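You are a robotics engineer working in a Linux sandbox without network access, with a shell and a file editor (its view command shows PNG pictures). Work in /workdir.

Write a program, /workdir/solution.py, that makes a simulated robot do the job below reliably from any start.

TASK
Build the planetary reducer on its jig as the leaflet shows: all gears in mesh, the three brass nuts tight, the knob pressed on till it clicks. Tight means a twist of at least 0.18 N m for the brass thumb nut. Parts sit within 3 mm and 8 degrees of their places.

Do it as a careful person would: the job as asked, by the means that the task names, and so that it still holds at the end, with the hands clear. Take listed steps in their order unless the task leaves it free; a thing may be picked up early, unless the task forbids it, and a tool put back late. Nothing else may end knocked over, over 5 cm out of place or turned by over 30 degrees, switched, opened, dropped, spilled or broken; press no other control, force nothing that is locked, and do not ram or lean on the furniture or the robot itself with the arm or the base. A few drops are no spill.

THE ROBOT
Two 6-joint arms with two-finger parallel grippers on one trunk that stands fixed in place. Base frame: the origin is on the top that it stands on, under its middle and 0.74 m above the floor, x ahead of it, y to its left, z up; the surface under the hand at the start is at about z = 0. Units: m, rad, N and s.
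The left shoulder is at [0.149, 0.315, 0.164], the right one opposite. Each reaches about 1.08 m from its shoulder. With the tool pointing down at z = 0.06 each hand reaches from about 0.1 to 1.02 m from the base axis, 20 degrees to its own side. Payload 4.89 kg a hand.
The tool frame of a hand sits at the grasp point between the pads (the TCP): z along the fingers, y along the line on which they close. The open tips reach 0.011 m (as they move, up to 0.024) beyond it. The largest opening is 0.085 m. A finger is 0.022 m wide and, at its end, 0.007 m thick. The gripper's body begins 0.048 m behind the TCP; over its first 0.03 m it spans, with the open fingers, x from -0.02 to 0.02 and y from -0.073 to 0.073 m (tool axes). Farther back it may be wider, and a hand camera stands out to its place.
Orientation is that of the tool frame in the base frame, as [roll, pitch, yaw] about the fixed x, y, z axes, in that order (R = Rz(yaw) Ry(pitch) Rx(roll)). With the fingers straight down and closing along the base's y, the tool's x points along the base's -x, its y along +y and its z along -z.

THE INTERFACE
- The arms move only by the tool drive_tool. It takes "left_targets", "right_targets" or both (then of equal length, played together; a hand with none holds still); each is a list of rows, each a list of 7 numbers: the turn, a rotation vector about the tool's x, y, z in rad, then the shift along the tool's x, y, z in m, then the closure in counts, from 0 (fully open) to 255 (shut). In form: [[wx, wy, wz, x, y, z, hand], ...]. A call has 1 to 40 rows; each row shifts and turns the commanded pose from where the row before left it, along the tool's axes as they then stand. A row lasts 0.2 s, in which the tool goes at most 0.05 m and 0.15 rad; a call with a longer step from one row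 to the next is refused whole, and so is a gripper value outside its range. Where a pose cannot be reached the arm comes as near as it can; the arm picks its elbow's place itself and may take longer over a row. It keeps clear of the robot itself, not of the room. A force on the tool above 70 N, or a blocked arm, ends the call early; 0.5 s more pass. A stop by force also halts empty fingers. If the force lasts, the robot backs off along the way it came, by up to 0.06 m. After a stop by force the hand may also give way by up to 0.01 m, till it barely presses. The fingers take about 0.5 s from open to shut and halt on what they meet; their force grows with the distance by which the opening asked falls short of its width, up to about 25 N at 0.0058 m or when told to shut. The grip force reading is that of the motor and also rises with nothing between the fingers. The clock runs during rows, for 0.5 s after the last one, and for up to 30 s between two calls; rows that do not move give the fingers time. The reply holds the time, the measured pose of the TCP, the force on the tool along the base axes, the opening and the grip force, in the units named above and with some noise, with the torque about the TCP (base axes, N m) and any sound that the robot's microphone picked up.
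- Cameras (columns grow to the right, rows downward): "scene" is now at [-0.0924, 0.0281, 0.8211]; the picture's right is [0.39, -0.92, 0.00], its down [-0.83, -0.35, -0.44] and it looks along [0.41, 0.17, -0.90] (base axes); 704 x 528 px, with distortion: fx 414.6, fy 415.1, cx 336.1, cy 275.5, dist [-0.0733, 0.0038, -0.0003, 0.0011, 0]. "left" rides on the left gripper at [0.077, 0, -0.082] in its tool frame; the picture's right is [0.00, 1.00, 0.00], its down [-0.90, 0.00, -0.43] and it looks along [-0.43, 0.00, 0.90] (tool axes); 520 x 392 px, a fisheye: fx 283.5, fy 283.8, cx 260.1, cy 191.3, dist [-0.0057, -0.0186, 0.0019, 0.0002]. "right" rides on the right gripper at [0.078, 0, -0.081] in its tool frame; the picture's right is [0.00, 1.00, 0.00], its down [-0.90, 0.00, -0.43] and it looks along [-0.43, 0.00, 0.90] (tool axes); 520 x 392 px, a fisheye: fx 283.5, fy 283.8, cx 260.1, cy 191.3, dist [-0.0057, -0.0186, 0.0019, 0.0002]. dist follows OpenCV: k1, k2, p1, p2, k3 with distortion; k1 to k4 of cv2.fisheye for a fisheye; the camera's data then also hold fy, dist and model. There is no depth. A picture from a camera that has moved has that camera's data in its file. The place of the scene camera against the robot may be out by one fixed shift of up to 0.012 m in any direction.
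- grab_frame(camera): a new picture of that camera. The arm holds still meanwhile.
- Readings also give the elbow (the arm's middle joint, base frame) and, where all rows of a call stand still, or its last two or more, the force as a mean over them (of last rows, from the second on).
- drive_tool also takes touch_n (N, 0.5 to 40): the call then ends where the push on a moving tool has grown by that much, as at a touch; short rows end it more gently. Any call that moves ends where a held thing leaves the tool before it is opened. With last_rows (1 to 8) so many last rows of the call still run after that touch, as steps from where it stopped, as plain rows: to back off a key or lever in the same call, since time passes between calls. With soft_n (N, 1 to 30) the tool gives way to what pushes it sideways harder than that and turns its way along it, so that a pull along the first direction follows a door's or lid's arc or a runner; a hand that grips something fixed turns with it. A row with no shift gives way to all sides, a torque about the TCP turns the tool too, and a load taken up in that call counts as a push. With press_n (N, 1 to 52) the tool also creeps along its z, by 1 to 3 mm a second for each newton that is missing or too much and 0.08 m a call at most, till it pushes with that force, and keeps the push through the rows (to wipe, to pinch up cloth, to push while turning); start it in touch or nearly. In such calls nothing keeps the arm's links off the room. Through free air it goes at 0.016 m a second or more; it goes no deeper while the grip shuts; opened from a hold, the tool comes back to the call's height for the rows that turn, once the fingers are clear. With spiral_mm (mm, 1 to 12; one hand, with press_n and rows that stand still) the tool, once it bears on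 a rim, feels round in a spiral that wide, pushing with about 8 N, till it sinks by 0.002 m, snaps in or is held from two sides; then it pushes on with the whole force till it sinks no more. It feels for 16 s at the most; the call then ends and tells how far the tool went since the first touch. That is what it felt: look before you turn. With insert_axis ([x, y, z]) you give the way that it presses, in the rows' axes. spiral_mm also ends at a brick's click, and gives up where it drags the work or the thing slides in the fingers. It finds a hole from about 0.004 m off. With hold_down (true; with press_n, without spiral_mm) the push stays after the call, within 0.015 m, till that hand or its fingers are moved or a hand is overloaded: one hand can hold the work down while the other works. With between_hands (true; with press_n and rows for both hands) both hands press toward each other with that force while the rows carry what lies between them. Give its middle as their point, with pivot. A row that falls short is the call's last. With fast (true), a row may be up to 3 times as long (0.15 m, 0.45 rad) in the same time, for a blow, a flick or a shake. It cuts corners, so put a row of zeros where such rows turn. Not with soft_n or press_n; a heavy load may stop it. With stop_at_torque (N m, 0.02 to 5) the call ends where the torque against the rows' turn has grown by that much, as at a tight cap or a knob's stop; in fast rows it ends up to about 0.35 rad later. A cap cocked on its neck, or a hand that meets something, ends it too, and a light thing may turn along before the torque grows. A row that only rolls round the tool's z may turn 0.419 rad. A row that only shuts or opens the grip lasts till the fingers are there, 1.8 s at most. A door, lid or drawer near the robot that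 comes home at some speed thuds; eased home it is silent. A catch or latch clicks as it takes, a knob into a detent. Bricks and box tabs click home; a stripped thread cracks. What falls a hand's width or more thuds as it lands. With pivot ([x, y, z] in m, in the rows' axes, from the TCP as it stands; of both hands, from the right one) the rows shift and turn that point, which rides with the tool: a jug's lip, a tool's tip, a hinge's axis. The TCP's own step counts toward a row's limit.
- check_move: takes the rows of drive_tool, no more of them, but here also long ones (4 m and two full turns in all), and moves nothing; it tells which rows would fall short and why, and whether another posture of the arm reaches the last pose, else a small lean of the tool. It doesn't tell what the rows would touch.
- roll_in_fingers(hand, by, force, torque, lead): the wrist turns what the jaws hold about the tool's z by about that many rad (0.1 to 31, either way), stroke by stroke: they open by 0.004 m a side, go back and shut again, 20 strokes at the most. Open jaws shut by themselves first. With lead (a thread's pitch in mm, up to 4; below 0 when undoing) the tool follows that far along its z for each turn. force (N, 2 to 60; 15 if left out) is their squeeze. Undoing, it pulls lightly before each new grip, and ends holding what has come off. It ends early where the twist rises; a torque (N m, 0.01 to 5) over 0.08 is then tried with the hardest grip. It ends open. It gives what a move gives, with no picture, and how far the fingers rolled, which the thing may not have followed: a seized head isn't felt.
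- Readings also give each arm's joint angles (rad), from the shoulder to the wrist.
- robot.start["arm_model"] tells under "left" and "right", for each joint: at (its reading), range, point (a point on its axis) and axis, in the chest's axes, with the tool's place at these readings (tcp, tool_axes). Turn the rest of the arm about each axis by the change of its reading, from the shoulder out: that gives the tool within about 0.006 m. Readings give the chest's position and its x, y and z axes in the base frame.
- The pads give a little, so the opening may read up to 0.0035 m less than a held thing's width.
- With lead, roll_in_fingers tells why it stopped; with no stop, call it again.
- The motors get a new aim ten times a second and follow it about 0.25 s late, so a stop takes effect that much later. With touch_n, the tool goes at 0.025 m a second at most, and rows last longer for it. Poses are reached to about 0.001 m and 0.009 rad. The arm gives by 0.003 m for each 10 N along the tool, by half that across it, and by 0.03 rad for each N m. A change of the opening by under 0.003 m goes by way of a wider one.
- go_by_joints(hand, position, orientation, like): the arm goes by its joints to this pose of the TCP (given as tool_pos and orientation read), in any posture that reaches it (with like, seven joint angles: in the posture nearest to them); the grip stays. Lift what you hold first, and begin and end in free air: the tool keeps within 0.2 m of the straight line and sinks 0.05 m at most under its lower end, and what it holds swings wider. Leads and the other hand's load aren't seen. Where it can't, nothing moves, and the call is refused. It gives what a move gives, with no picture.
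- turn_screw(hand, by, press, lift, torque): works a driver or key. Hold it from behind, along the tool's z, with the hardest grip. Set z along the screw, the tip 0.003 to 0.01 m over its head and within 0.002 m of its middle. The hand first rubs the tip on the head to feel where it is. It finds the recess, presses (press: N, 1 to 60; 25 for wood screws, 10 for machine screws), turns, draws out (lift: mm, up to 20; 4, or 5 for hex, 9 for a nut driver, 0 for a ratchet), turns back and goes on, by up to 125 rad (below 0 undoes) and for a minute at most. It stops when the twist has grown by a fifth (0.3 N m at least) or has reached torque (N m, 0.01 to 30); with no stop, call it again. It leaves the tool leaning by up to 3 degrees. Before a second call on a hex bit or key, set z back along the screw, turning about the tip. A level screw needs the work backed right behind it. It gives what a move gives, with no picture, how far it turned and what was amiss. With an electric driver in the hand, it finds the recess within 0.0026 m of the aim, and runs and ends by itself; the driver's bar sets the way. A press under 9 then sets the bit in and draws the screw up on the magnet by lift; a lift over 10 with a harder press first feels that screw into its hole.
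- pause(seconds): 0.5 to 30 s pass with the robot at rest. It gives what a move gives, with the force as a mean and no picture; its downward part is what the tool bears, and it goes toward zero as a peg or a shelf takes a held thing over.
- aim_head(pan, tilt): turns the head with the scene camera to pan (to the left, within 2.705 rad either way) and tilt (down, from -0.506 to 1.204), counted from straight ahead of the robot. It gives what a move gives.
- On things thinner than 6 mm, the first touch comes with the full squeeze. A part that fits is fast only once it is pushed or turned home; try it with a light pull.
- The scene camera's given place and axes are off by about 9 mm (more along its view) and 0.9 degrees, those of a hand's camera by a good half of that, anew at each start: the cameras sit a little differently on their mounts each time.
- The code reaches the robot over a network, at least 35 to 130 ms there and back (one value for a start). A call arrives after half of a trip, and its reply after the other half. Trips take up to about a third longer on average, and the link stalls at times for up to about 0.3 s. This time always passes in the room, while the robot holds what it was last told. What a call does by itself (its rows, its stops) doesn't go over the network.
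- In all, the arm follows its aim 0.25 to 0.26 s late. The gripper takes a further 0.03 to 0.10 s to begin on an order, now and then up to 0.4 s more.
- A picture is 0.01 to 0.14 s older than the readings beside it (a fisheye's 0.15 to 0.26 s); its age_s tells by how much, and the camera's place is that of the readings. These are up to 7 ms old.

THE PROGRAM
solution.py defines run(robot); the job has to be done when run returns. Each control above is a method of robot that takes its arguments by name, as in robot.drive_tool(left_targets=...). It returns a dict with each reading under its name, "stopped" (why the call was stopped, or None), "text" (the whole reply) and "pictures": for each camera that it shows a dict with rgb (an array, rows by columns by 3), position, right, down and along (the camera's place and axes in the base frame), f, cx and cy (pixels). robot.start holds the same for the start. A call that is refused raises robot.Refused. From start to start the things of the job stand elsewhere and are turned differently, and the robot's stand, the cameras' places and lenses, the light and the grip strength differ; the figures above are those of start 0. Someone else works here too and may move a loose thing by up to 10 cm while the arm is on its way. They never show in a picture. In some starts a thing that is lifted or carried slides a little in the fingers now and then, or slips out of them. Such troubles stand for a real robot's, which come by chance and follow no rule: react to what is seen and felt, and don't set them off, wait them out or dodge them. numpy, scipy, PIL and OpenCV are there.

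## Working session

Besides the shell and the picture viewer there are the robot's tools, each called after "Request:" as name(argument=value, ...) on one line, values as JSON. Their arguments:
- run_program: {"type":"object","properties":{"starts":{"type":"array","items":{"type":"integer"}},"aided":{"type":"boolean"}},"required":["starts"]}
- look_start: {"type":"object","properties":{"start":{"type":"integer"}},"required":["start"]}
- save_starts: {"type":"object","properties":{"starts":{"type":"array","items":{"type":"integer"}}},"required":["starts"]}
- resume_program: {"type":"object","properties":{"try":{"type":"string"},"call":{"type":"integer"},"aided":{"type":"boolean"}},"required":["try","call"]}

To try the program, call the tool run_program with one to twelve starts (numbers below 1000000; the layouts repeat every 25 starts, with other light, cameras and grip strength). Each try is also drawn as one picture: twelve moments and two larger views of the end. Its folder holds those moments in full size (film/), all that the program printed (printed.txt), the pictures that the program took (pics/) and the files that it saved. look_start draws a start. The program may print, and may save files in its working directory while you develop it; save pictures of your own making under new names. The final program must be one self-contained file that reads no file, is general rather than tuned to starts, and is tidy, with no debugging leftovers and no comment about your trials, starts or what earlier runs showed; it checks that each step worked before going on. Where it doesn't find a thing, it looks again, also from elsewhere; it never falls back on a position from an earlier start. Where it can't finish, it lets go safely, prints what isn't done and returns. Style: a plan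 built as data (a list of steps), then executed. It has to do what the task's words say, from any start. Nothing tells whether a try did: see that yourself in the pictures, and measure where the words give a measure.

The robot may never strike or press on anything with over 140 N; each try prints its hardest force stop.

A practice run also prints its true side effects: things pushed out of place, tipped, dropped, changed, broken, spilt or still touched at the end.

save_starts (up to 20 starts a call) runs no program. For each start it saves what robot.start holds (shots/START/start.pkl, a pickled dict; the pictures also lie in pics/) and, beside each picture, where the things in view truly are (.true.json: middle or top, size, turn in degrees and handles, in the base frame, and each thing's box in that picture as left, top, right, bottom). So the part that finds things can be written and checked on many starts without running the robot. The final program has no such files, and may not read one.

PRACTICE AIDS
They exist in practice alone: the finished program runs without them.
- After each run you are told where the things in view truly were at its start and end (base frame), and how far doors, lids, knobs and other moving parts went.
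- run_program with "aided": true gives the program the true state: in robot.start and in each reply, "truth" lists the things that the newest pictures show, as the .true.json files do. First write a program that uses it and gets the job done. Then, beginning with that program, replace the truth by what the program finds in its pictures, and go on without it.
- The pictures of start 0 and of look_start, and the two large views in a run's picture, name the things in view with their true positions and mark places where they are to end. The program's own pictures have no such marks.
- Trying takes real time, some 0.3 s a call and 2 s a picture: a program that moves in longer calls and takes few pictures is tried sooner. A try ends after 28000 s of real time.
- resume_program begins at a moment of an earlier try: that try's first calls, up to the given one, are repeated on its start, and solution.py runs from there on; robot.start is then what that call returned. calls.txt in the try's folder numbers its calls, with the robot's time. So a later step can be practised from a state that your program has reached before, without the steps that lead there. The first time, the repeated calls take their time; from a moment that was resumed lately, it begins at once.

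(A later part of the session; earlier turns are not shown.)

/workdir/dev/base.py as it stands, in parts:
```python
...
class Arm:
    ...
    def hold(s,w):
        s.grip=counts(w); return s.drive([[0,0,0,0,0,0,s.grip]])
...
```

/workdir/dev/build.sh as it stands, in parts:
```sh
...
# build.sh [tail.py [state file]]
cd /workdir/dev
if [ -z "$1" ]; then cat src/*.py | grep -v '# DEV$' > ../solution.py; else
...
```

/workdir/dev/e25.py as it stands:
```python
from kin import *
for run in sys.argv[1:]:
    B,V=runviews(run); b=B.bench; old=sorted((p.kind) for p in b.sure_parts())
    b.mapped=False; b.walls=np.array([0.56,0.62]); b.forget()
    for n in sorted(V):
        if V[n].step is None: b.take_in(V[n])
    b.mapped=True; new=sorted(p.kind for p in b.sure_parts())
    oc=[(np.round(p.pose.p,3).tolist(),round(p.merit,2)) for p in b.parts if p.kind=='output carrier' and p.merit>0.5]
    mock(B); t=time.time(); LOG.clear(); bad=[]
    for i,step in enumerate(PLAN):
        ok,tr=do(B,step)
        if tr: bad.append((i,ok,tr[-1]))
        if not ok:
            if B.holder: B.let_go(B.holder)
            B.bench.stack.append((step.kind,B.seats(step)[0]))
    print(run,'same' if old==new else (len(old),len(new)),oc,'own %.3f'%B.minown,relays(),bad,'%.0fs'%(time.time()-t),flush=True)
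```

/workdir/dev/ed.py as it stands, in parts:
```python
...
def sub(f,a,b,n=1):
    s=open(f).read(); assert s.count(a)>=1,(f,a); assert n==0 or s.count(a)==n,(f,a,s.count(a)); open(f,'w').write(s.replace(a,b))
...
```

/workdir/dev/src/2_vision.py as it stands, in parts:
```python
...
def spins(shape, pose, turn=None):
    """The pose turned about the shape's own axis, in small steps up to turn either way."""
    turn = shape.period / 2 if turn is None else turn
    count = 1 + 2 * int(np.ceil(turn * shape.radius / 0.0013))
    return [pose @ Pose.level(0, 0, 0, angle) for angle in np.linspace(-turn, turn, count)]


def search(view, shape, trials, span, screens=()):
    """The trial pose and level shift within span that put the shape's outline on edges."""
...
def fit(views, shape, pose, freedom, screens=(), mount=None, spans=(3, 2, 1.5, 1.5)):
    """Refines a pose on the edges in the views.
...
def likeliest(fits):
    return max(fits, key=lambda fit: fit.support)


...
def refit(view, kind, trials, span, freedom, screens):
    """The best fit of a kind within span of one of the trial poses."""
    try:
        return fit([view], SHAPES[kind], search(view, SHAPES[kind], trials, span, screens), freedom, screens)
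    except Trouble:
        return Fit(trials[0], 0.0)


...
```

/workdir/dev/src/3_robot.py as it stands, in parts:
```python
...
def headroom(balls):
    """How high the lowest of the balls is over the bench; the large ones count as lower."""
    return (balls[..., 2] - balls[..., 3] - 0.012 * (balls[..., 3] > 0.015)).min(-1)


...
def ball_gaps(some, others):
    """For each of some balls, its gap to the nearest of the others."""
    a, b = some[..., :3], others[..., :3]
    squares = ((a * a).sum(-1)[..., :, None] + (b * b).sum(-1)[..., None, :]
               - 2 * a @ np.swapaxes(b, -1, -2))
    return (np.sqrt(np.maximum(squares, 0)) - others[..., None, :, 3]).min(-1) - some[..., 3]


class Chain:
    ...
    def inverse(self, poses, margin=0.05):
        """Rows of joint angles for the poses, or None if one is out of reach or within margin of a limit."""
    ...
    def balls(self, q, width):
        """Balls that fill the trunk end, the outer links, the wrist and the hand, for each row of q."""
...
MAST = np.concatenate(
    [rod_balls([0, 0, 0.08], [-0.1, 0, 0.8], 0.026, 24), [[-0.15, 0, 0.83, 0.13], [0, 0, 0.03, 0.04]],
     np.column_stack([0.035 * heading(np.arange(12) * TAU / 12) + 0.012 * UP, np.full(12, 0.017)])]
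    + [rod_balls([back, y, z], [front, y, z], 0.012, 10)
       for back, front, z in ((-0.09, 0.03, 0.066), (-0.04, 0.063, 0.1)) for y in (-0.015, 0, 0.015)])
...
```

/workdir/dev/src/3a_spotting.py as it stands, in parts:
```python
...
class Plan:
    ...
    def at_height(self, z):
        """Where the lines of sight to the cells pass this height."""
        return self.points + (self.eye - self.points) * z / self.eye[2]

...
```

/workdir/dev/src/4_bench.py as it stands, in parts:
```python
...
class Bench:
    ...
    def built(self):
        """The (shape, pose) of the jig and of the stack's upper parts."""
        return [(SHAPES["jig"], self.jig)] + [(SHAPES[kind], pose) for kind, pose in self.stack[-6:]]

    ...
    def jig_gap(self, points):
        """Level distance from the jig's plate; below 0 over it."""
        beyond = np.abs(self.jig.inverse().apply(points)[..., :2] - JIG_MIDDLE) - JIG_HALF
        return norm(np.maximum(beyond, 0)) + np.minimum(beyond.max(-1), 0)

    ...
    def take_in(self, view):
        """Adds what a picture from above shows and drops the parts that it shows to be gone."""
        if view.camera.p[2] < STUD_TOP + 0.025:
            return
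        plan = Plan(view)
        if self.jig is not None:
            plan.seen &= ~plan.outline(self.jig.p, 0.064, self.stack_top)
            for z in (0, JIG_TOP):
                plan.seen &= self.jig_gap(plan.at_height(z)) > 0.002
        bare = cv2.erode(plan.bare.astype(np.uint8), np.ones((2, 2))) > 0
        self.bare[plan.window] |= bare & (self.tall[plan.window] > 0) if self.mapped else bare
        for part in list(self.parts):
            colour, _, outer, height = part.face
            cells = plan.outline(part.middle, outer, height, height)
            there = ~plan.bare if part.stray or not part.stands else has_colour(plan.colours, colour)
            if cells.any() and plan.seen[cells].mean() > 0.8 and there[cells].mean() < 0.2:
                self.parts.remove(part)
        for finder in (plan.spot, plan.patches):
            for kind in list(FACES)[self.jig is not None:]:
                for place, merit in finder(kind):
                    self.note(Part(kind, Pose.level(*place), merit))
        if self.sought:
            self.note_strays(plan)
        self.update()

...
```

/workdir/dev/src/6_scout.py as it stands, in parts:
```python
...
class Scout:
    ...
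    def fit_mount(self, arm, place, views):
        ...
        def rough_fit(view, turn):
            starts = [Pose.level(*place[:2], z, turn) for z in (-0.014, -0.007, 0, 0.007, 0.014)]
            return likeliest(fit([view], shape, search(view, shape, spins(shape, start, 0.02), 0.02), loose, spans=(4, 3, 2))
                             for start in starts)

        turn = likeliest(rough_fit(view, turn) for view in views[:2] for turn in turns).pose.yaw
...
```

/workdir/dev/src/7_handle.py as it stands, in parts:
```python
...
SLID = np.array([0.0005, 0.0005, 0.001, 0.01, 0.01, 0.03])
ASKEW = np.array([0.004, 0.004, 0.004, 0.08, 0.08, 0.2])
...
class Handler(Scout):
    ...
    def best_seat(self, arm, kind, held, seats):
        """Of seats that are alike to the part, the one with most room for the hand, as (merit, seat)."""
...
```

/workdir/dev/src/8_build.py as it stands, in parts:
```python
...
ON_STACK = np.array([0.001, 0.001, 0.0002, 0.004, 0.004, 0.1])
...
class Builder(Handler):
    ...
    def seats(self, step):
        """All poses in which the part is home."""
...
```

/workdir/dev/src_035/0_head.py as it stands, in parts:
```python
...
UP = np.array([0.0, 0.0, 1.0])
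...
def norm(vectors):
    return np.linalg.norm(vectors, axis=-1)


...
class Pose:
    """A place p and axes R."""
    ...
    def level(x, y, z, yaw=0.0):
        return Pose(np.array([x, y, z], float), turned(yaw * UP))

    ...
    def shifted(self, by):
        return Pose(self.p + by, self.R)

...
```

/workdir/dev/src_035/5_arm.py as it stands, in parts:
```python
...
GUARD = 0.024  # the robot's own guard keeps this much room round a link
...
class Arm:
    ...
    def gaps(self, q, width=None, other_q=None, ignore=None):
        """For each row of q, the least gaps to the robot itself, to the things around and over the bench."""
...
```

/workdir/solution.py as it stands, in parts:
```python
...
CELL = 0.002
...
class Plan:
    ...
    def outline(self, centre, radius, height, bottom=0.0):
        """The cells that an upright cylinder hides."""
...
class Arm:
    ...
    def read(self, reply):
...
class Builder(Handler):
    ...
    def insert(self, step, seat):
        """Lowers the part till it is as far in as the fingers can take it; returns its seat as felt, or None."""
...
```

View /workdir/v/a.png

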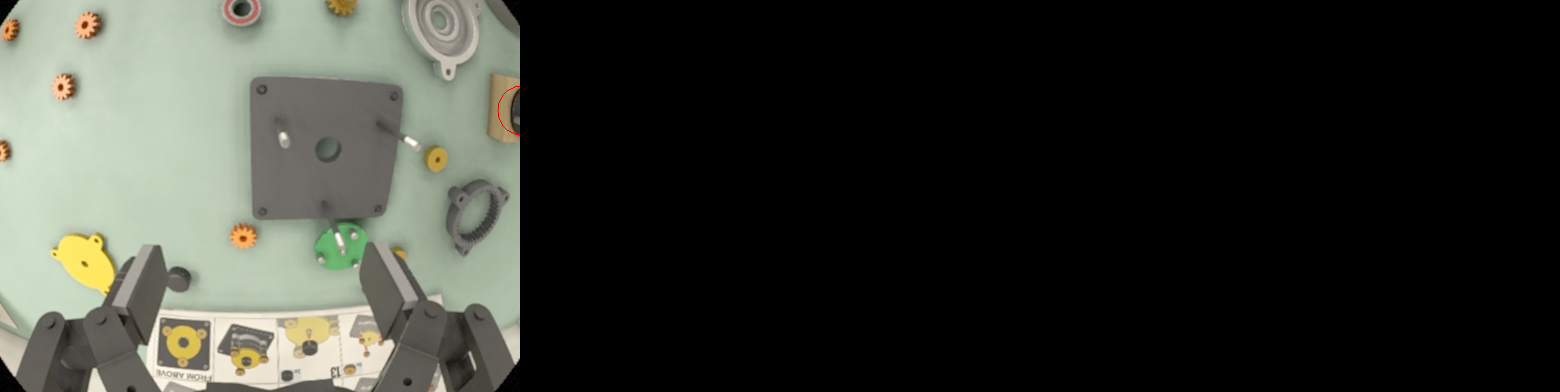

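```bash
cd /workdir/dev; cat > /tmp/p2.py <<'E'
import sys; sys.path.insert(0,'/workdir/dev')
from ed import *
sub('src/4_bench.py','''            cells = plan.outline(part.middle, outer, height, height)
''','''            height += part.pose.p[2] * part.stands
            cells = plan.outline(part.middle, outer, height, height)
''')
sub('src/4_bench.py','''            if cells.any() and plan.seen[cells].mean() > 0.8 and there[cells].mean() < 0.2:
''','''            whole = cells.sum() > 0.8 * np.pi * (outer / CELL) ** 2
            if whole and plan.seen[cells].mean() > 0.8 and there[cells].mean() < 0.2:
''')
E
python3 /tmp/p2.py; ./py e25.py 035_start21 035_start15; ./build.sh; cd ..; awk 'length>120{print FILENAME": "FNR": "length}' solution.py; python3 -m pyflakes solution.py 2>&1 | head; python3 - <<'E'
import ast,re,collections
src=open('/workdir/solution.py').read(); t=ast.parse(src)
names=set()
for n in ast.walk(t):
    if isinstance(n,(ast.FunctionDef,ast.ClassDef)): names.add(n.name)
    if isinstance(n,ast.Name) and isinstance(n.ctx,ast.Store): names.add(n.id)
    if isinstance(n,ast.arg): names.add(n.arg)
    if isinstance(n,ast.Attribute) and isinstance(n.ctx,ast.Store): names.add(n.attr)
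print('once:',[n for n in sorted(names) if len(re.findall(r'\b'+re.escape(n)+r'\b',src))<2])
for f in ast.walk(t):
    if isinstance(f,ast.FunctionDef):
        st={n.id for n in ast.walk(f) if isinstance(n,ast.Name) and isinstance(n.ctx,ast.Store)}|{a.arg for a in f.args.args}
        ld={n.id for n in ast.walk(f) if isinstance(n,ast.Name) and isinstance(n.ctx,ast.Load)}
        u=st-ld-{'_','self'}
        if u: print(f.name,u)
print(re.findall(r'\bnote\(.*|open\(.*|DEV.*',src))
E
grep -n -B3 "^# ------" solution.py | grep -v "^--" | cut -c1-70 | head -60
```

```text
035_start21 (17, 18) [([0.365, 0.336, 0.0], 0.73), ([0.231, 0.41, 0.009], 0.84)] own 0.006 [('l', 0)] [] 12s
035_start15 (17, 18) [([0.273, 0.377, 0.009], 0.86)] own 0.018 [('l', 0), ('l', 0)] [] 16s
2407 ../solution.py
solution.py: 621: 122
solution.py: 1341: 122
solution.py: 1343: 121
solution.py: 1532: 125
solution.py: 1577: 121
solution.py: 1676: 123
solution.py: 1846: 124
solution.py: 1851: 123
solution.py: 1852: 123
solution.py: 1923: 121
solution.py: 2085: 124
solution.py: 2169: 122
solution.py: 2182: 127
solution.py: 2197: 127
python3.13: No module named pyflakes
once: ['__matmul__']
['note(Part(kind, Pose.level(*place), merit))', 'note(self, new):', 'note(Part(self.kind, Pose.level(*spot.p[:2], 0)))']
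45-MISHAPS = (Trouble, ValueError, cv2.error)  # a picture that cannot
46-
47-
48:# ---------------------------------------------------------------- 
123-            for s in np.arange(1, count + 1) / count]
124-
125-
126:# ----------------------------------------------------------------
288-
289-
290-SHAPES = make_shapes()
291:# ----------------------------------------------------------------
484-        return Fit(trials[0], 0.0)
485-
486-
487:# ----------------------------------------------------------------
588-                and all(norm(pose.apply(middle) - other) > 0.01 fo
589-            fits.append(Fit(pose, backing))
590-    return likeliest(fits)
591:# ----------------------------------------------------------------
811-MAST_FENCE = np.array([(0, 0, 0.026, 0.053), (0, 0, 0, 0.053)])
812-
813-
814:# ----------------------------------------------------------------
955-                yield self.place_of(self.points[row, column], heig
956-
957-
958:# ----------------------------------------------------------------
1185-            aside, above = np.hypot(centres[..., 0] - x, centres[
1186-            gaps.append(np.where((aside > 0) & (above > 0), np.hy
1187-        return np.min(gaps, axis=0) - balls[..., 3]
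1188:# ---------------------------------------------------------------
1441-        raise Blocked(f"the {self.name} arm has no clear way to {
1442-
1443-
1444:# ---------------------------------------------------------------
1650-        return shots
1651-
1652-
1653:# ---------------------------------------------------------------
1993-        self.set_down(arm)
1994-
1995-
1996:# ---------------------------------------------------------------
```

```bash
cd /workdir/dev; for f in 2_vision 3_robot 5_arm; do printf '\n\n' | cat - src/$f.py > /tmp/x && mv /tmp/x src/$f.py; done; grep -hv '# DEV$' src/*.py | awk 'length>120'
```

```text
GUARDED_HAND = np.array([(0, y, 0.003, 0.012) for y in (-0.044, 0.044)] + [(0, y, -0.056, 0.024) for y in (-0.061, 0.061)]
        own = [ball_gaps(ahead, self.chain.fence(q)), ball_gaps(links, fences), ball_gaps(guarded, outer[:, :14]) - GUARD,
        return np.column_stack([np.concatenate(own, 1).min(1), self.bench.gaps(moving, ignore).min(1), headroom(moving)])
            return likeliest(fit([view], shape, search(view, shape, spins(shape, start, 0.02), 0.02), loose, spans=(4, 3, 2))
        bench.parts = [part for part in bench.parts if kind not in part.may_be or norm((part.middle - place)[:2]) > 0.02]
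        """How much of the gripped side is well on the pads, with its middle slide from theirs and depth from their end."""
        slid = likeliest(fit([view], shape, expected.shifted(-drop * UP), SLID) for drop in np.arange(-0.004, 0.013, 0.002))
            starts = [spins(shape, expected.shifted(-drop * UP), min(shape.period / 2, 0.2)) for drop in (0, 0.004, 0.008)]
            found = likeliest([found] + [fit([view], shape, search(view, shape, start, 0.008), ASKEW) for start in starts])
        bench.parts = [part for part in bench.parts if bench.jig_gap(part.middle) > 0 and not part.stray and part.stands]
                    merit = min(hold.merit, self.best_seat(self.right, step.kind, hold.pose.inverse(), self.seats(step))[0])
        found = refit(view, kind, trials, span, ON_STACK, [thing for thing in self.bench.built() if thing[1] is not pose])
        turn = now.yaw - was.yaw if kind != "planet" else np.angle(complex(*(now.p - axis)[:2]) / complex(*(was.p - axis)[:2]))
        fits = [self.fit_on_stack(view, step.kind, seat.at_height(z)) for z in np.arange(step.seat, step.entry + 0.003, 0.003)]
```

```bash
cd /workdir/dev; cat > /tmp/p3.py <<'E'
import sys; sys.path.insert(0,'/workdir/dev')
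from ed import *
sub('src/3_robot.py','''for y in (-0.044, 0.044)] + [(0, y, -0.056, 0.024) for y in (-0.061, 0.061)]
''','''for y in (-0.044, 0.044)]
                        + [(0, y, -0.056, 0.024) for y in (-0.061, 0.061)]
''')
sub('src/5_arm.py','''ball_gaps(links, fences), ball_gaps(guarded, outer[:, :14]) - GUARD,
               ball_gaps(links, self.other.balls(other_q)[17:]) - GUARD, ball_gaps(moving, MAST) - 0.004]
        return np.column_stack([np.concatenate(own, 1).min(1), self.bench.gaps(moving, ignore).min(1), headroom(moving)])
''','''ball_gaps(links, fences), ball_gaps(moving, MAST) - 0.004,
               ball_gaps(guarded, outer[:, :14]) - GUARD, ball_gaps(links, self.other.balls(other_q)[17:]) - GUARD]
        return np.column_stack([np.hstack(own).min(1), self.bench.gaps(moving, ignore).min(1), headroom(moving)])
''')
sub('src/6_scout.py','''            starts = [Pose.level(*place[:2], z, turn) for z in (-0.014, -0.007, 0, 0.007, 0.014)]
            return likeliest(fit([view], shape, search(view, shape, spins(shape, start, 0.02), 0.02), loose, spans=(4, 3, 2))
                             for start in starts)
''','''            starts = [search(view, shape, spins(shape, Pose.level(*place[:2], z, turn), 0.02), 0.02)
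                      for z in (-0.014, -0.007, 0, 0.007, 0.014)]
            return likeliest(fit([view], shape, start, loose, spans=(4, 3, 2)) for start in starts)
''')
sub('src/6_scout.py','''bench.parts if kind not in part.may_be or norm((part.middle - place)[:2]) > 0.02]''','''bench.parts
                       if kind not in part.may_be or norm((part.middle - place)[:2]) > 0.02]''')
sub('src/7_handle.py','"""How much of the gripped side is well on the pads, with its middle slide from theirs and depth from their end."""','"""How much of the gripped side is on the pads, with its middle slide from theirs and depth from their end."""')
sub('src/7_handle.py','''        slid = likeliest(fit([view], shape, expected.shifted(-drop * UP), SLID) for drop in np.arange(-0.004, 0.013, 0.002))
''','''        slid = likeliest(fit([view], shape, expected.shifted(-drop * UP), SLID)
                         for drop in np.arange(-0.004, 0.013, 0.002))
''')
sub('src/7_handle.py','''            starts = [spins(shape, expected.shifted(-drop * UP), min(shape.period / 2, 0.2)) for drop in (0, 0.004, 0.008)]
            found = likeliest([found] + [fit([view], shape, search(view, shape, start, 0.008), ASKEW) for start in starts])
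''','''            turn = min(shape.period / 2, 0.2)
            starts = [search(view, shape, spins(shape, expected.shifted(-drop * UP), turn), 0.008)
                      for drop in (0, 0.004, 0.008)]
            found = likeliest([found] + [fit([view], shape, start, ASKEW) for start in starts])
''')
sub('src/7_handle.py','''[part for part in bench.parts if bench.jig_gap(part.middle) > 0 and not part.stray and part.stands]''','''[part for part in bench.parts
                       if bench.jig_gap(part.middle) > 0 and not part.stray and part.stands]''')
sub('src/8_build.py','''                    merit = min(hold.merit, self.best_seat(self.right, step.kind, hold.pose.inverse(), self.seats(step))[0])
''','''                    at_seat, _ = self.best_seat(self.right, step.kind, hold.pose.inverse(), self.seats(step))
                    merit = min(hold.merit, at_seat)
''')
sub('src/8_build.py','''        found = refit(view, kind, trials, span, ON_STACK, [thing for thing in self.bench.built() if thing[1] is not pose])
''','''        others = [thing for thing in self.bench.built() if thing[1] is not pose]
        found = refit(view, kind, trials, span, ON_STACK, others)
''')
sub('src/8_build.py','''        turn = now.yaw - was.yaw if kind != "planet" else np.angle(complex(*(now.p - axis)[:2]) / complex(*(was.p - axis)[:2]))
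''','''        turn = now.yaw - was.yaw
        if kind == "planet":
            turn = np.angle(complex(*(now.p - axis)[:2]) / complex(*(was.p - axis)[:2]))
''')
sub('src/8_build.py','''seat.at_height(z)) for z in np.arange(step.seat, step.entry + 0.003, 0.003)]''','''seat.at_height(z))
                for z in np.arange(step.seat, step.entry + 0.003, 0.003)]''')
E
python3 /tmp/p3.py; grep -hv '# DEV$' src/*.py | awk 'length>120'; ./py e25.py 035_start21; ./build.sh t_run.py
```

```text
035_start21 (17, 18) [([0.365, 0.336, 0.0], 0.73), ([0.231, 0.41, 0.009], 0.84)] own 0.006 [('l', 0)] [] 10s
2511 ../solution.py
```

Request:
run_program(starts=[40,46,41,38,39,25,26,28,29,32,60,61])

```text
start 40: the program ran to its end; ended at 2693 s after 1070 calls; force stops 0; side effects: none; picture: runs/037_start40/film.png
truly, at the start (base frame, m): bearing housing middle [0.415, 0.375, 0.009], turned -79.0 degrees; ball bearing middle [0.226, 0.087, 0.007], turned -178.0 degrees; output carrier middle [0.271, 0.378, 0.028], turned -91.0 degrees; middle carrier middle [0.447, 0.109, 0.015], turned 174.0 degrees; sun gear middle [0.462, 0.251, 0.017], turned -43.0 degrees; reducer cover middle [0.282, -0.144, 0.004], turned -104.0 degrees; ring gear middle [0.514, 0.57, 0.01], turned 145.0 degrees; planet gear middle [0.404, 0.247, 0.006], turned 176.0 degrees; planet gear middle [0.172, 0.157, 0.006], turned -62.0 degrees; planet gear middle [0.38, -0.08, 0.006], turned 82.0 degrees; ring gear middle [0.249, 0.54, 0.01], turned -26.0 degrees; planet gear middle [0.158, 0.258, 0.006], turned 42.0 degrees; planet gear middle [0.361, 0.045, 0.006], turned -77.0 degrees; planet gear middle [0.432, 0.193, 0.006], turned -113.0 degrees; input knob middle [0.179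, 0.029, 0.009], turned 22.0 degrees; brass thumb nut middle [0.095, 0.315, 0.008], turned 66.0 degrees
truly, at the end (base frame, m): bearing housing middle [0.289, 0.236, 0.023], turned 30.0 degrees; reducer cover middle [0.29, 0.236, 0.073], turned 30.0 degrees; ring gear middle [0.301, 0.229, 0.059], turned -90.0 degrees; ring gear middle [0.29, 0.237, 0.04], turned 30.0 degrees; planet gear middle [0.284, 0.252, 0.062], turned -15.0 degrees; input knob middle [0.294, 0.23, 0.088], turned 43.0 degrees; brass thumb nut middle [0.267, 0.275, 0.084], turned 38.0 degrees; brass thumb nut middle [0.345, 0.23, 0.084], turned 0.0 degrees; brass thumb nut middle [0.267, 0.185, 0.084], turned -46.0 degrees
planet: the part slipped out of the fingers
planet: the planet does not go in
planet: the part slipped out of the fingers
sun: the part slipped out of the fingers
cover: the cover has slid in the fingers
cover: the part slipped out of the fingers
cover: the cover does not go in
cover: the cover is caught on the jig
nut: the right arm would come too near to the robot
nut: the right arm would come too near to the robot
nut: the part slipped out of the fingers
The reducer is built.

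start 46: the program ran to its end; ended at 1571 s after 541 calls; force stops 0; side effects: none; picture: runs/037_start46/film.png
truly, at the start (base frame, m): bearing housing middle [0.166, 0.294, 0.009], turned -87.0 degrees; ball bearing middle [0.172, 0.107, 0.007], turned -107.0 degrees; output carrier middle [0.23, 0.413, 0.028], turned -64.0 degrees; middle carrier middle [0.398, 0.205, 0.015], turned -76.0 degrees; sun gear middle [0.161, 0.189, 0.017], turned 35.0 degrees; reducer cover middle [0.435, -0.116, 0.004], turned 168.0 degrees; ring gear middle [0.377, 0.389, 0.01], turned -91.0 degrees; planet gear middle [0.386, 0.103, 0.006], turned -56.0 degrees; planet gear middle [0.219, -0.072, 0.006], turned 101.0 degrees; planet gear middle [0.089, 0.078, 0.006], turned 81.0 degrees; ring gear middle [0.214, 0.613, 0.01], turned -13.0 degrees; planet gear middle [0.276, -0.202, 0.006], turned -127.0 degrees; planet gear middle [0.164, -0.038, 0.006], turned -25.0 degrees; planet gear middle [0.132, -0.158, 0.006], turned 127.0 degrees; input knob middle [0.449, 0.023, 0.009], turned 19.0 degrees; brass thumb nut middle [0.422, 0.278, 0.008], turned -32.0 degrees
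truly, at the end (base frame, m): bearing housing middle [0.301, 0.18, 0.023], turned -90.0 degrees; middle carrier middle [0.293, 0.18, 0.052], turned 2.0 degrees; sun gear middle [0.293, 0.18, 0.072], turned 36.0 degrees; reducer cover middle [0.289, 0.173, 0.073], turned 150.0 degrees; ring gear middle [0.3, 0.18, 0.04], turned -90.0 degrees; planet gear middle [0.317, 0.18, 0.043], turned -151.0 degrees; planet gear middle [0.317, 0.181, 0.062], turned 118.0 degrees; planet gear middle [0.28, 0.201, 0.043], turned 60.0 degrees; ring gear middle [0.29, 0.187, 0.059], turned 30.0 degrees; planet gear middle [0.281, 0.2, 0.062], turned 176.0 degrees; input knob middle [0.293, 0.18, 0.088], turned 105.0 degrees; brass thumb nut middle [0.267, 0.225, 0.084], turned -23.0 degrees; brass thumb nut middle [0.267, 0.135, 0.084], turned -34.0 degrees; brass thumb nut middle [0.345, 0.18, 0.084], turned -132.0 degrees
The reducer is built.

start 41: the program ran to its end; ended at 2358 s after 651 calls; force stops 0; side effects: none; picture: runs/037_start41/film.png
truly, at the start (base frame, m): bearing housing middle [0.414, 0.348, 0.009], turned -85.0 degrees; ball bearing middle [0.134, 0.177, 0.007], turned -3.0 degrees; output carrier middle [0.154, 0.279, 0.019], turned -64.0 degrees; middle carrier middle [0.404, 0.149, 0.015], turned -84.0 degrees; sun gear middle [0.097, 0.072, 0.017], turned 167.0 degrees; reducer cover middle [0.539, -0.15, 0.004], turned -81.0 degrees; ring gear middle [0.387, 0.52, 0.01], turned -17.0 degrees; planet gear middle [0.282, 0.285, 0.006], turned 172.0 degrees; planet gear middle [0.349, 0.012, 0.006], turned 22.0 degrees; planet gear middle [0.441, -0.131, 0.006], turned 35.0 degrees; ring gear middle [0.191, 0.58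, 0.01], turned 151.0 degrees; planet gear middle [0.319, -0.172, 0.006], turned 63.0 degrees; planet gear middle [0.174, 0.086, 0.006], turned -6.0 degrees; planet gear middle [0.032, 0.083, 0.006], turned 58.0 degrees; input knob middle [0.477, 0.16, 0.009], turned -151.0 degrees; brass thumb nut middle [0.274, 0.097, 0.008], turned -26.0 degrees
truly, at the end (base frame, m): bearing housing middle [0.289, 0.187, 0.023], turned 30.0 degrees; middle carrier middle [0.293, 0.18, 0.052], turned -121.0 degrees; sun gear middle [0.293, 0.18, 0.072], turned -32.0 degrees; reducer cover middle [0.301, 0.18, 0.073], turned -90.0 degrees; ring gear middle [0.289, 0.187, 0.04], turned 30.0 degrees; planet gear middle [0.281, 0.201, 0.062], turned 122.0 degrees; ring gear middle [0.301, 0.179, 0.059], turned -90.0 degrees; planet gear middle [0.281, 0.159, 0.062], turned 30.0 degrees; planet gear middle [0.317, 0.179, 0.062], turned 121.0 degrees; input knob middle [0.293, 0.18, 0.088], turned -90.0 degrees; brass thumb nut middle [0.345, 0.18, 0.084], turned 68.0 degrees; brass thumb nut middle [0.267, 0.225, 0.084], turned 68.0 degrees; brass thumb nut middle [0.267, 0.135, 0.084], turned 154.0 degrees
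nut: the nut does not screw down tight
The reducer is built.

start 38: the program ran to its end; ended at 1934 s after 991 calls; force stops 0; side effects: none; picture: runs/037_start38/film.png
truly, at the start (base frame, m): bearing housing middle [0.424, 0.425, 0.009], turned 56.0 degrees; ball bearing middle [0.205, 0.349, 0.007], turned 8.0 degrees; output carrier middle [0.138, 0.604, 0.019], turned 30.0 degrees; middle carrier middle [0.451, 0.12, 0.015], turned 157.0 degrees; sun gear middle [0.377, 0.263, 0.017], turned -17.0 degrees; reducer cover middle [0.222, -0.091, 0.004], turned -77.0 degrees; ring gear middle [0.443, 0.686, 0.01], turned 90.0 degrees; planet gear middle [0.183, 0.28, 0.006], turned -6.0 degrees; planet gear middle [0.112, 0.245, 0.006], turned -55.0 degrees; planet gear middle [0.351, 0.045, 0.006], turned 25.0 degrees; ring gear middle [0.3, 0.666, 0.01], turned 133.0 degrees; planet gear middle [0.276, 0.164, 0.006], turned 151.0 degrees; planet gear middle [0.539, 0.041, 0.006], turned -5.0 degrees; planet gear middle [0.148, 0.046, 0.006], turned 78.0 degrees; input knob middle [0.122, 0.3, 0.009], turned 139.0 degrees; brass thumb nut middle [0.232, 0.441, 0.008], turned 27.0 degrees
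truly, at the end (base frame, m): bearing housing middle [0.29, 0.323, 0.023], turned 150.0 degrees; middle carrier middle [0.294, 0.331, 0.052], turned 110.0 degrees; sun gear middle [0.295, 0.331, 0.072], turned 49.0 degrees; reducer cover middle [0.353, 0.154, 0.004], turned 30.0 degrees; ring gear middle [0.289, 0.323, 0.06], turned 150.0 degrees; planet gear middle [0.318, 0.329, 0.043], turned -85.0 degrees; planet gear middle [0.318, 0.326, 0.062], turned 166.0 degrees; ring gear middle [0.301, 0.33, 0.041], turned -90.0 degrees; planet gear middle [0.279, 0.313, 0.062], turned -69.0 degrees; planet gear middle [0.286, 0.353, 0.062], turned -155.0 degrees; input knob middle [0.122, 0.3, 0.009], turned 139.0 degrees; brass thumb nut middle [0.232, 0.441, 0.008], turned 27.0 degrees; brass thumb nut middle [0.192, 0.153, 0.008], turned -119.0 degrees; brass thumb nut middle [0.297, 0.053, 0.008], turned -62.0 degrees
housing: the fingers missed the housing
bearing: the bearing has been moved
planet: the part slipped out of the fingers
cover: the cover has slid in the fingers
cover: the part slipped out of the fingers
cover: the cover does not go in
cover: the cover does not go in
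cover: the cover does not go in
cover: the cover does not go in
cover: the cover does not go in
cover: the cover does not go in
cover: the cover has slid in the fingers
cover: the cover has slid in the fingers
Stopped: the cover could not be put in.  Not done: cover, nut, nut, nut, knob.

start 39: the program ran to its end; ended at 803 s after 346 calls; force stops 0; side effects: none; picture: runs/037_start39/film.png
truly, at the start (base frame, m): bearing housing middle [0.403, 0.52, 0.009], turned -99.0 degrees; ball bearing middle [0.316, 0.68, 0.007], turned 83.0 degrees; output carrier middle [0.186, 0.445, 0.018], turned -39.0 degrees; middle carrier middle [0.25, 0.465, 0.015], turned 180.0 degrees; sun gear middle [0.322, 0.27, 0.017], turned -142.0 degrees; reducer cover middle [0.477, 0.075, 0.004], turned -105.0 degrees; ring gear middle [0.494, 0.764, 0.01], turned -164.0 degrees; planet gear middle [0.151, 0.358, 0.006], turned 34.0 degrees; planet gear middle [0.285, 0.1, 0.006], turned -33.0 degrees; planet gear middle [0.325, 0.16, 0.006], turned 79.0 degrees; ring gear middle [0.067, 0.545, 0.01], turned -179.0 degrees; planet gear middle [0.181, 0.064, 0.006], turned 28.0 degrees; planet gear middle [0.215, 0.129, 0.006], turned -60.0 degrees; planet gear middle [0.235, 0.275, 0.006], turned 173.0 degrees; input knob middle [0.147, 0.277, 0.009], turned 85.0 degrees; brass thumb nut middle [0.216, 0.319, 0.008], turned 176.0 degrees
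truly, at the end (base frame, m): bearing housing middle [0.29, 0.387, 0.023], turned 30.0 degrees; output carrier middle [0.294, 0.38, 0.029], turned -122.0 degrees; middle carrier middle [0.25, 0.465, 0.015], turned 180.0 degrees; sun gear middle [0.322, 0.27, 0.017], turned -142.0 degrees; reducer cover middle [0.477, 0.075, 0.004], turned -105.0 degrees; ring gear middle [0.494, 0.764, 0.01], turned -164.0 degrees; planet gear middle [0.152, 0.358, 0.006], turned 34.0 degrees; planet gear middle [0.285, 0.1, 0.006], turned -33.0 degrees; planet gear middle [0.325, 0.16, 0.006], turned 79.0 degrees; ring gear middle [0.301, 0.38, 0.041], turned -90.0 degrees; planet gear middle [0.181, 0.064, 0.006], turned 28.0 degrees; planet gear middle [0.215, 0.129, 0.006], turned -60.0 degrees; planet gear middle [0.318, 0.379, 0.043], turned 120.0 degrees; input knob middle [0.147, 0.277, 0.009], turned 85.0 degrees; brass thumb nut middle [0.216, 0.319, 0.008], turned 176.0 degrees; brass thumb nut middle [0.26, 0.185, 0.008], turned 13.0 degrees
planet: the right arm would come too near to the robot
planet: there is no free spot for the planet
planet: there is no free spot for the planet
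planet: there is no free spot for the planet
planet: there is no free spot for the planet
planet: there is no free spot for the planet
planet: there is no free spot for the planet
planet: there is no free spot for the planet
planet: there is no free spot for the planet
planet: there is no free spot for the planet
Stopped: the planet could not be put in.  Not done: planet, planet, middle carrier, ring, planet, planet, planet, sun, cover, nut, nut, nut, knob.

start 25: the program ran to its end; ended at 1530 s after 618 calls; force stops 0; side effects: none; picture: runs/037_start25/film.png
truly, at the start (base frame, m): bearing housing middle [0.434, 0.379, 0.009], turned -77.0 degrees; ball bearing middle [0.189, 0.396, 0.007], turned 28.0 degrees; output carrier middle [0.298, 0.29, 0.019], turned -25.0 degrees; middle carrier middle [0.163, -0.136, 0.015], turned -59.0 degrees; sun gear middle [0.282, 0.078, 0.017], turned -20.0 degrees; reducer cover middle [0.518, -0.159, 0.004], turned 139.0 degrees; ring gear middle [0.447, 0.564, 0.01], turned 44.0 degrees; planet gear middle [0.333, -0.105, 0.006], turned 145.0 degrees; planet gear middle [0.103, 0.081, 0.006], turned -35.0 degrees; planet gear middle [0.148, 0.211, 0.006], turned 115.0 degrees; ring gear middle [0.206, 0.562, 0.01], turned -107.0 degrees; planet gear middle [0.199, 0.33, 0.006], turned 167.0 degrees; planet gear middle [0.402, 0.245, 0.006], turned 134.0 degrees; planet gear middle [0.395, 0.049, 0.006], turned -8.0 degrees; input knob middle [0.134, 0.142, 0.009], turned 52.0 degrees; brass thumb nut middle [0.431, 0.114, 0.008], turned 163.0 degrees
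truly, at the end (base frame, m): bearing housing middle [0.289, 0.186, 0.023], turned 30.0 degrees; reducer cover middle [0.289, 0.173, 0.073], turned 150.0 degrees; ring gear middle [0.29, 0.173, 0.059], turned 150.0 degrees; ring gear middle [0.289, 0.187, 0.04], turned 30.0 degrees; input knob middle [0.294, 0.18, 0.088], turned 81.0 degrees; brass thumb nut middle [0.267, 0.225, 0.084], turned 153.0 degrees; brass thumb nut middle [0.345, 0.18, 0.084], turned -148.0 degrees; brass thumb nut middle [0.267, 0.135, 0.084], turned -18.0 degrees
planet: the fingers missed the planet
The reducer is built.

start 26: the program ran to its end; ended at 1949 s after 747 calls; force stops 0; side effects: none; picture: runs/037_start26/film.png
truly, at the start (base frame, m): bearing housing middle [0.424, 0.307, 0.009], turned -81.0 degrees; ball bearing middle [0.389, 0.161, 0.007], turned -144.0 degrees; output carrier middle [0.206, 0.241, 0.019], turned -43.0 degrees; middle carrier middle [0.438, 0.084, 0.015], turned -178.0 degrees; sun gear middle [0.292, -0.086, 0.017], turned 36.0 degrees; reducer cover middle [0.509, -0.142, 0.004], turned 159.0 degrees; ring gear middle [0.444, 0.535, 0.01], turned 179.0 degrees; planet gear middle [0.307, 0.017, 0.006], turned -82.0 degrees; planet gear middle [0.278, 0.092, 0.006], turned -170.0 degrees; planet gear middle [0.101, -0.119, 0.006], turned -68.0 degrees; ring gear middle [0.254, 0.564, 0.01], turned -22.0 degrees; planet gear middle [0.127, 0.08, 0.006], turned 169.0 degrees; planet gear middle [0.328, 0.095, 0.006], turned 41.0 degrees; planet gear middle [0.199, 0.014, 0.006], turned 127.0 degrees; input knob middle [0.191, 0.103, 0.009], turned -40.0 degrees; brass thumb nut middle [0.331, 0.275, 0.008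], turned -139.0 degrees
truly, at the end (base frame, m): bearing housing middle [0.29, 0.186, 0.023], turned 30.0 degrees; reducer cover middle [0.301, 0.18, 0.073], turned -90.0 degrees; ring gear middle [0.289, 0.173, 0.059], turned 151.0 degrees; ring gear middle [0.29, 0.186, 0.04], turned 30.0 degrees; input knob middle [0.293, 0.18, 0.088], turned -161.0 degrees; brass thumb nut middle [0.345, 0.18, 0.084], turned 140.0 degrees; brass thumb nut middle [0.267, 0.135, 0.084], turned 147.0 degrees; brass thumb nut middle [0.267, 0.225, 0.084], turned -15.0 degrees
ring: the part slipped out of the fingers
ring: the ring has been moved
sun: the sun has slid in the fingers
cover: the part slipped out of the fingers
nut: the part slipped out of the fingers
The reducer is built.

start 28: the program ran to its end; ended at 1722 s after 628 calls; force stops 0; side effects: none; picture: runs/037_start28/film.png
truly, at the start (base frame, m): bearing housing middle [0.422, 0.492, 0.009], turned -86.0 degrees; ball bearing middle [0.157, 0.21, 0.007], turned -35.0 degrees; output carrier middle [0.297, 0.701, 0.019], turned -171.0 degrees; middle carrier middle [0.026, 0.204, 0.015], turned 121.0 degrees; sun gear middle [0.313, 0.412, 0.017], turned 31.0 degrees; reducer cover middle [0.517, -0.017, 0.004], turned 73.0 degrees; ring gear middle [0.462, 0.663, 0.01], turned -159.0 degrees; planet gear middle [0.188, 0.039, 0.006], turned -145.0 degrees; planet gear middle [0.182, 0.409, 0.006], turned 125.0 degrees; planet gear middle [0.369, 0.038, 0.006], turned -17.0 degrees; ring gear middle [0.162, 0.57, 0.01], turned 111.0 degrees; planet gear middle [0.358, 0.233, 0.006], turned -172.0 degrees; planet gear middle [0.428, 0.273, 0.006], turned -137.0 degrees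; planet gear middle [0.467, 0.16, 0.006], turned -44.0 degrees; input knob middle [0.267, 0.229, 0.009], turned 13.0 degrees; brass thumb nut middle [0.438, 0.353, 0.008], turned 43.0 degrees
truly, at the end (base frame, m): bearing housing middle [0.289, 0.336, 0.023], turned 30.0 degrees; output carrier middle [0.293, 0.33, 0.029], turned -120.0 degrees; middle carrier middle [0.293, 0.33, 0.052], turned 120.0 degrees; reducer cover middle [0.29, 0.323, 0.073], turned 150.0 degrees; ring gear middle [0.301, 0.33, 0.059], turned -90.0 degrees; planet gear middle [0.281, 0.309, 0.062], turned 179.0 degrees; planet gear middle [0.281, 0.309, 0.043], turned 89.0 degrees; planet gear middle [0.281, 0.351, 0.062], turned 60.0 degrees; ring gear middle [0.289, 0.324, 0.04], turned 150.0 degrees; planet gear middle [0.317, 0.33, 0.043], turned 150.0 degrees; input knob middle [0.293, 0.33, 0.088], turned -17.0 degrees; brass thumb nut middle [0.267, 0.375, 0.084], turned 1.0 degrees; brass thumb nut middle [0.267, 0.285, 0.084], turned 171.0 degrees; brass thumb nut middle [0.345, 0.33, 0.084], turned 25.0 degrees
The reducer is built.

start 29: the program ran to its end; ended at 1466 s after 583 calls; force stops 0; side effects: none; picture: runs/037_start29/film.png
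truly, at the start (base frame, m): bearing housing middle [0.42, 0.343, 0.009], turned -88.0 degrees; ball bearing middle [0.201, 0.177, 0.007], turned 90.0 degrees; output carrier middle [0.275, 0.263, 0.019], turned 132.0 degrees; middle carrier middle [0.33, 0.066, 0.015], turned 54.0 degrees; sun gear middle [0.237, -0.19, 0.017], turned 86.0 degrees; reducer cover middle [0.461, -0.154, 0.004], turned -3.0 degrees; ring gear middle [0.457, 0.521, 0.01], turned -64.0 degrees; planet gear middle [0.441, 0.058, 0.006], turned -50.0 degrees; planet gear middle [0.434, 0.196, 0.006], turned 109.0 degrees; planet gear middle [0.104, -0.015, 0.006], turned 1.0 degrees; ring gear middle [0.257, 0.581, 0.01], turned 166.0 degrees; planet gear middle [0.173, -0.012, 0.006], turned -112.0 degrees; planet gear middle [0.334, -0.044, 0.006], turned 83.0 degrees; planet gear middle [0.223, -0.048, 0.006], turned 74.0 degrees; input knob middle [0.363, -0.144, 0.009], turned -97.0 degrees; brass thumb nut middle [0.129, 0.139, 0.008], turned 24.0 degrees
truly, at the end (base frame, m): bearing housing middle [0.289, 0.187, 0.023], turned 30.0 degrees; middle carrier middle [0.294, 0.181, 0.052], turned 0.0 degrees; sun gear middle [0.294, 0.18, 0.072], turned 60.0 degrees; reducer cover middle [0.289, 0.187, 0.073], turned 30.0 degrees; ring gear middle [0.301, 0.18, 0.04], turned -90.0 degrees; planet gear middle [0.282, 0.16, 0.062], turned 90.0 degrees; ring gear middle [0.301, 0.18, 0.059], turned -90.0 degrees; planet gear middle [0.318, 0.181, 0.062], turned 29.0 degrees; planet gear middle [0.281, 0.201, 0.062], turned 153.0 degrees; input knob middle [0.294, 0.18, 0.088], turned -126.0 degrees; brass thumb nut middle [0.267, 0.225, 0.084], turned 18.0 degrees; brass thumb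 nut middle [0.345, 0.18, 0.084], turned 57.0 degrees; brass thumb nut middle [0.267, 0.135, 0.084], turned 161.0 degrees
The reducer is built.

start 32: the program ran to its end; ended at 1818 s after 744 calls; force stops 0; side effects: none; picture: runs/037_start32/film.png
truly, at the start (base frame, m): bearing housing middle [0.419, 0.248, 0.009], turned 155.0 degrees; ball bearing middle [0.188, 0.145, 0.007], turned -128.0 degrees; output carrier middle [0.109, 0.036, 0.019], turned 161.0 degrees; middle carrier middle [0.358, -0.304, 0.015], turned -1.0 degrees; sun gear middle [0.435, 0.088, 0.017], turned -108.0 degrees; reducer cover middle [0.422, -0.183, 0.004], turned 135.0 degrees; ring gear middle [0.533, 0.439, 0.01], turned -83.0 degrees; planet gear middle [0.388, 0.007, 0.006], turned -36.0 degrees; planet gear middle [0.313, -0.17, 0.006], turned -161.0 degrees; planet gear middle [0.457, 0.008, 0.006], turned 124.0 degrees; ring gear middle [0.282, 0.417, 0.01], turned -108.0 degrees; planet gear middle [0.255, -0.168, 0.006], turned 66.0 degrees; planet gear middle [0.428, -0.293, 0.006], turned 10.0 degrees; planet gear middle [0.246, -0.271, 0.006], turned -4.0 degrees; input knob middle [0.182, -0.062, 0.009], turned -138.0 degrees; brass thumb nut middle [0.297, 0.177, 0.008], turned -95.0 degrees
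truly, at the end (base frame, m): bearing housing middle [0.301, 0.08, 0.023], turned -90.0 degrees; reducer cover middle [0.289, 0.073, 0.073], turned 150.0 degrees; ring gear middle [0.3, 0.08, 0.059], turned -90.0 degrees; ring gear middle [0.29, 0.073, 0.04], turned 150.0 degrees; input knob middle [0.293, 0.08, 0.088], turned 132.0 degrees; brass thumb nut middle [0.267, 0.035, 0.084], turned -157.0 degrees; brass thumb nut middle [0.267, 0.125, 0.084], turned -53.0 degrees; brass thumb nut middle [0.345, 0.08, 0.084], turned -44.0 degrees
bearing: the bearing is no longer in the fingers
cover: the cover has slid in the fingers
nut: the part slipped out of the fingers
The reducer is built.

start 60: the program ran to its end; ended at 1730 s after 701 calls; force stops 0; side effects: none; picture: runs/037_start60/film.png
truly, at the start (base frame, m): bearing housing middle [0.423, 0.466, 0.009], turned -119.0 degrees; ball bearing middle [0.312, 0.153, 0.007], turned -169.0 degrees; output carrier middle [0.172, 0.513, 0.018], turned -102.0 degrees; middle carrier middle [0.307, 0.013, 0.015], turned 150.0 degrees; sun gear middle [0.182, 0.162, 0.017], turned 169.0 degrees; reducer cover middle [0.232, -0.121, 0.004], turned 1.0 degrees; ring gear middle [0.473, 0.608, 0.01], turned 180.0 degrees; planet gear middle [0.438, 0.01, 0.006], turned 7.0 degrees; planet gear middle [0.201, 0.291, 0.006], turned 80.0 degrees; planet gear middle [0.414, 0.149, 0.006], turned -70.0 degrees; ring gear middle [0.169, 0.68, 0.01], turned 165.0 degrees; planet gear middle [0.173, 0.241, 0.006], turned 56.0 degrees; planet gear middle [0.396, 0.2, 0.006], turned -153.0 degrees; planet gear middle [0.248, 0.181, 0.006], turned 2.0 degrees; input knob middle [0.391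, 0.349, 0.009], turned -44.0 degrees; brass thumb nut middle [0.441, 0.283, 0.008], turned 167.0 degrees
truly, at the end (base frame, m): bearing housing middle [0.301, 0.279, 0.023], turned -90.0 degrees; middle carrier middle [0.294, 0.28, 0.052], turned 111.0 degrees; sun gear middle [0.294, 0.28, 0.072], turned 174.0 degrees; reducer cover middle [0.29, 0.286, 0.073], turned 30.0 degrees; ring gear middle [0.301, 0.279, 0.04], turned -90.0 degrees; planet gear middle [0.279, 0.261, 0.062], turned -73.0 degrees; planet gear middle [0.285, 0.302, 0.062], turned -11.0 degrees; ring gear middle [0.301, 0.279, 0.059], turned -90.0 degrees; planet gear middle [0.318, 0.276, 0.062], turned 138.0 degrees; input knob middle [0.294, 0.28, 0.088], turned -18.0 degrees; brass thumb nut middle [0.267, 0.325, 0.084], turned 144.0 degrees; brass thumb nut middle [0.267, 0.235, 0.084], turned -53.0 degrees; brass thumb nut middle [0.345, 0.28, 0.084], turned -68.0 degrees
cover: the cover has slid in the fingers
cover: the cover has slid in the fingers
cover: the cover is caught on the jig
The reducer is built.

start 61: the program ran to its end; ended at 1824 s after 687 calls; force stops 0; side effects: none; picture: runs/037_start61/film.png
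truly, at the start (base frame, m): bearing housing middle [0.397, 0.448, 0.009], turned -90.0 degrees; ball bearing middle [0.406, 0.289, 0.007], turned -113.0 degrees; output carrier middle [0.221, 0.365, 0.019], turned -12.0 degrees; middle carrier middle [0.154, 0.159, 0.015], turned 148.0 degrees; sun gear middle [0.557, 0.004, 0.017], turned -122.0 degrees; reducer cover middle [0.375, -0.016, 0.004], turned 122.0 degrees; ring gear middle [0.539, 0.59, 0.01], turned 15.0 degrees; planet gear middle [0.247, 0.152, 0.006], turned -78.0 degrees; planet gear middle [0.436, 0.199, 0.006], turned 130.0 degrees; planet gear middle [0.122, -0.004, 0.006], turned -69.0 degrees; ring gear middle [0.127, 0.568, 0.01], turned 43.0 degrees; planet gear middle [0.462, 0.331, 0.006], turned 5.0 degrees; planet gear middle [0.381, -0.121, 0.006], turned -7.0 degrees; planet gear middle [0.321, 0.141, 0.006], turned -19.0 degrees; input knob middle [0.415, 0.356, 0.009], turned -8.0 degrees; brass thumb nut middle [0.134, 0.303, 0.008], turned -65.0 degrees
truly, at the end (base frame, m): bearing housing middle [0.301, 0.28, 0.023], turned -90.0 degrees; reducer cover middle [0.289, 0.273, 0.073], turned 150.0 degrees; ring gear middle [0.289, 0.274, 0.04], turned 150.0 degrees; ring gear middle [0.289, 0.273, 0.059], turned 150.0 degrees; input knob middle [0.293, 0.28, 0.088], turned -37.0 degrees; brass thumb nut middle [0.267, 0.325, 0.084], turned -131.0 degrees; brass thumb nut middle [0.345, 0.28, 0.084], turned 32.0 degrees; brass thumb nut middle [0.267, 0.235, 0.084], turned 72.0 degrees
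ring: the ring has been moved
ring: the ring has been moved
ring: the ring has been moved
The reducer is built.
```

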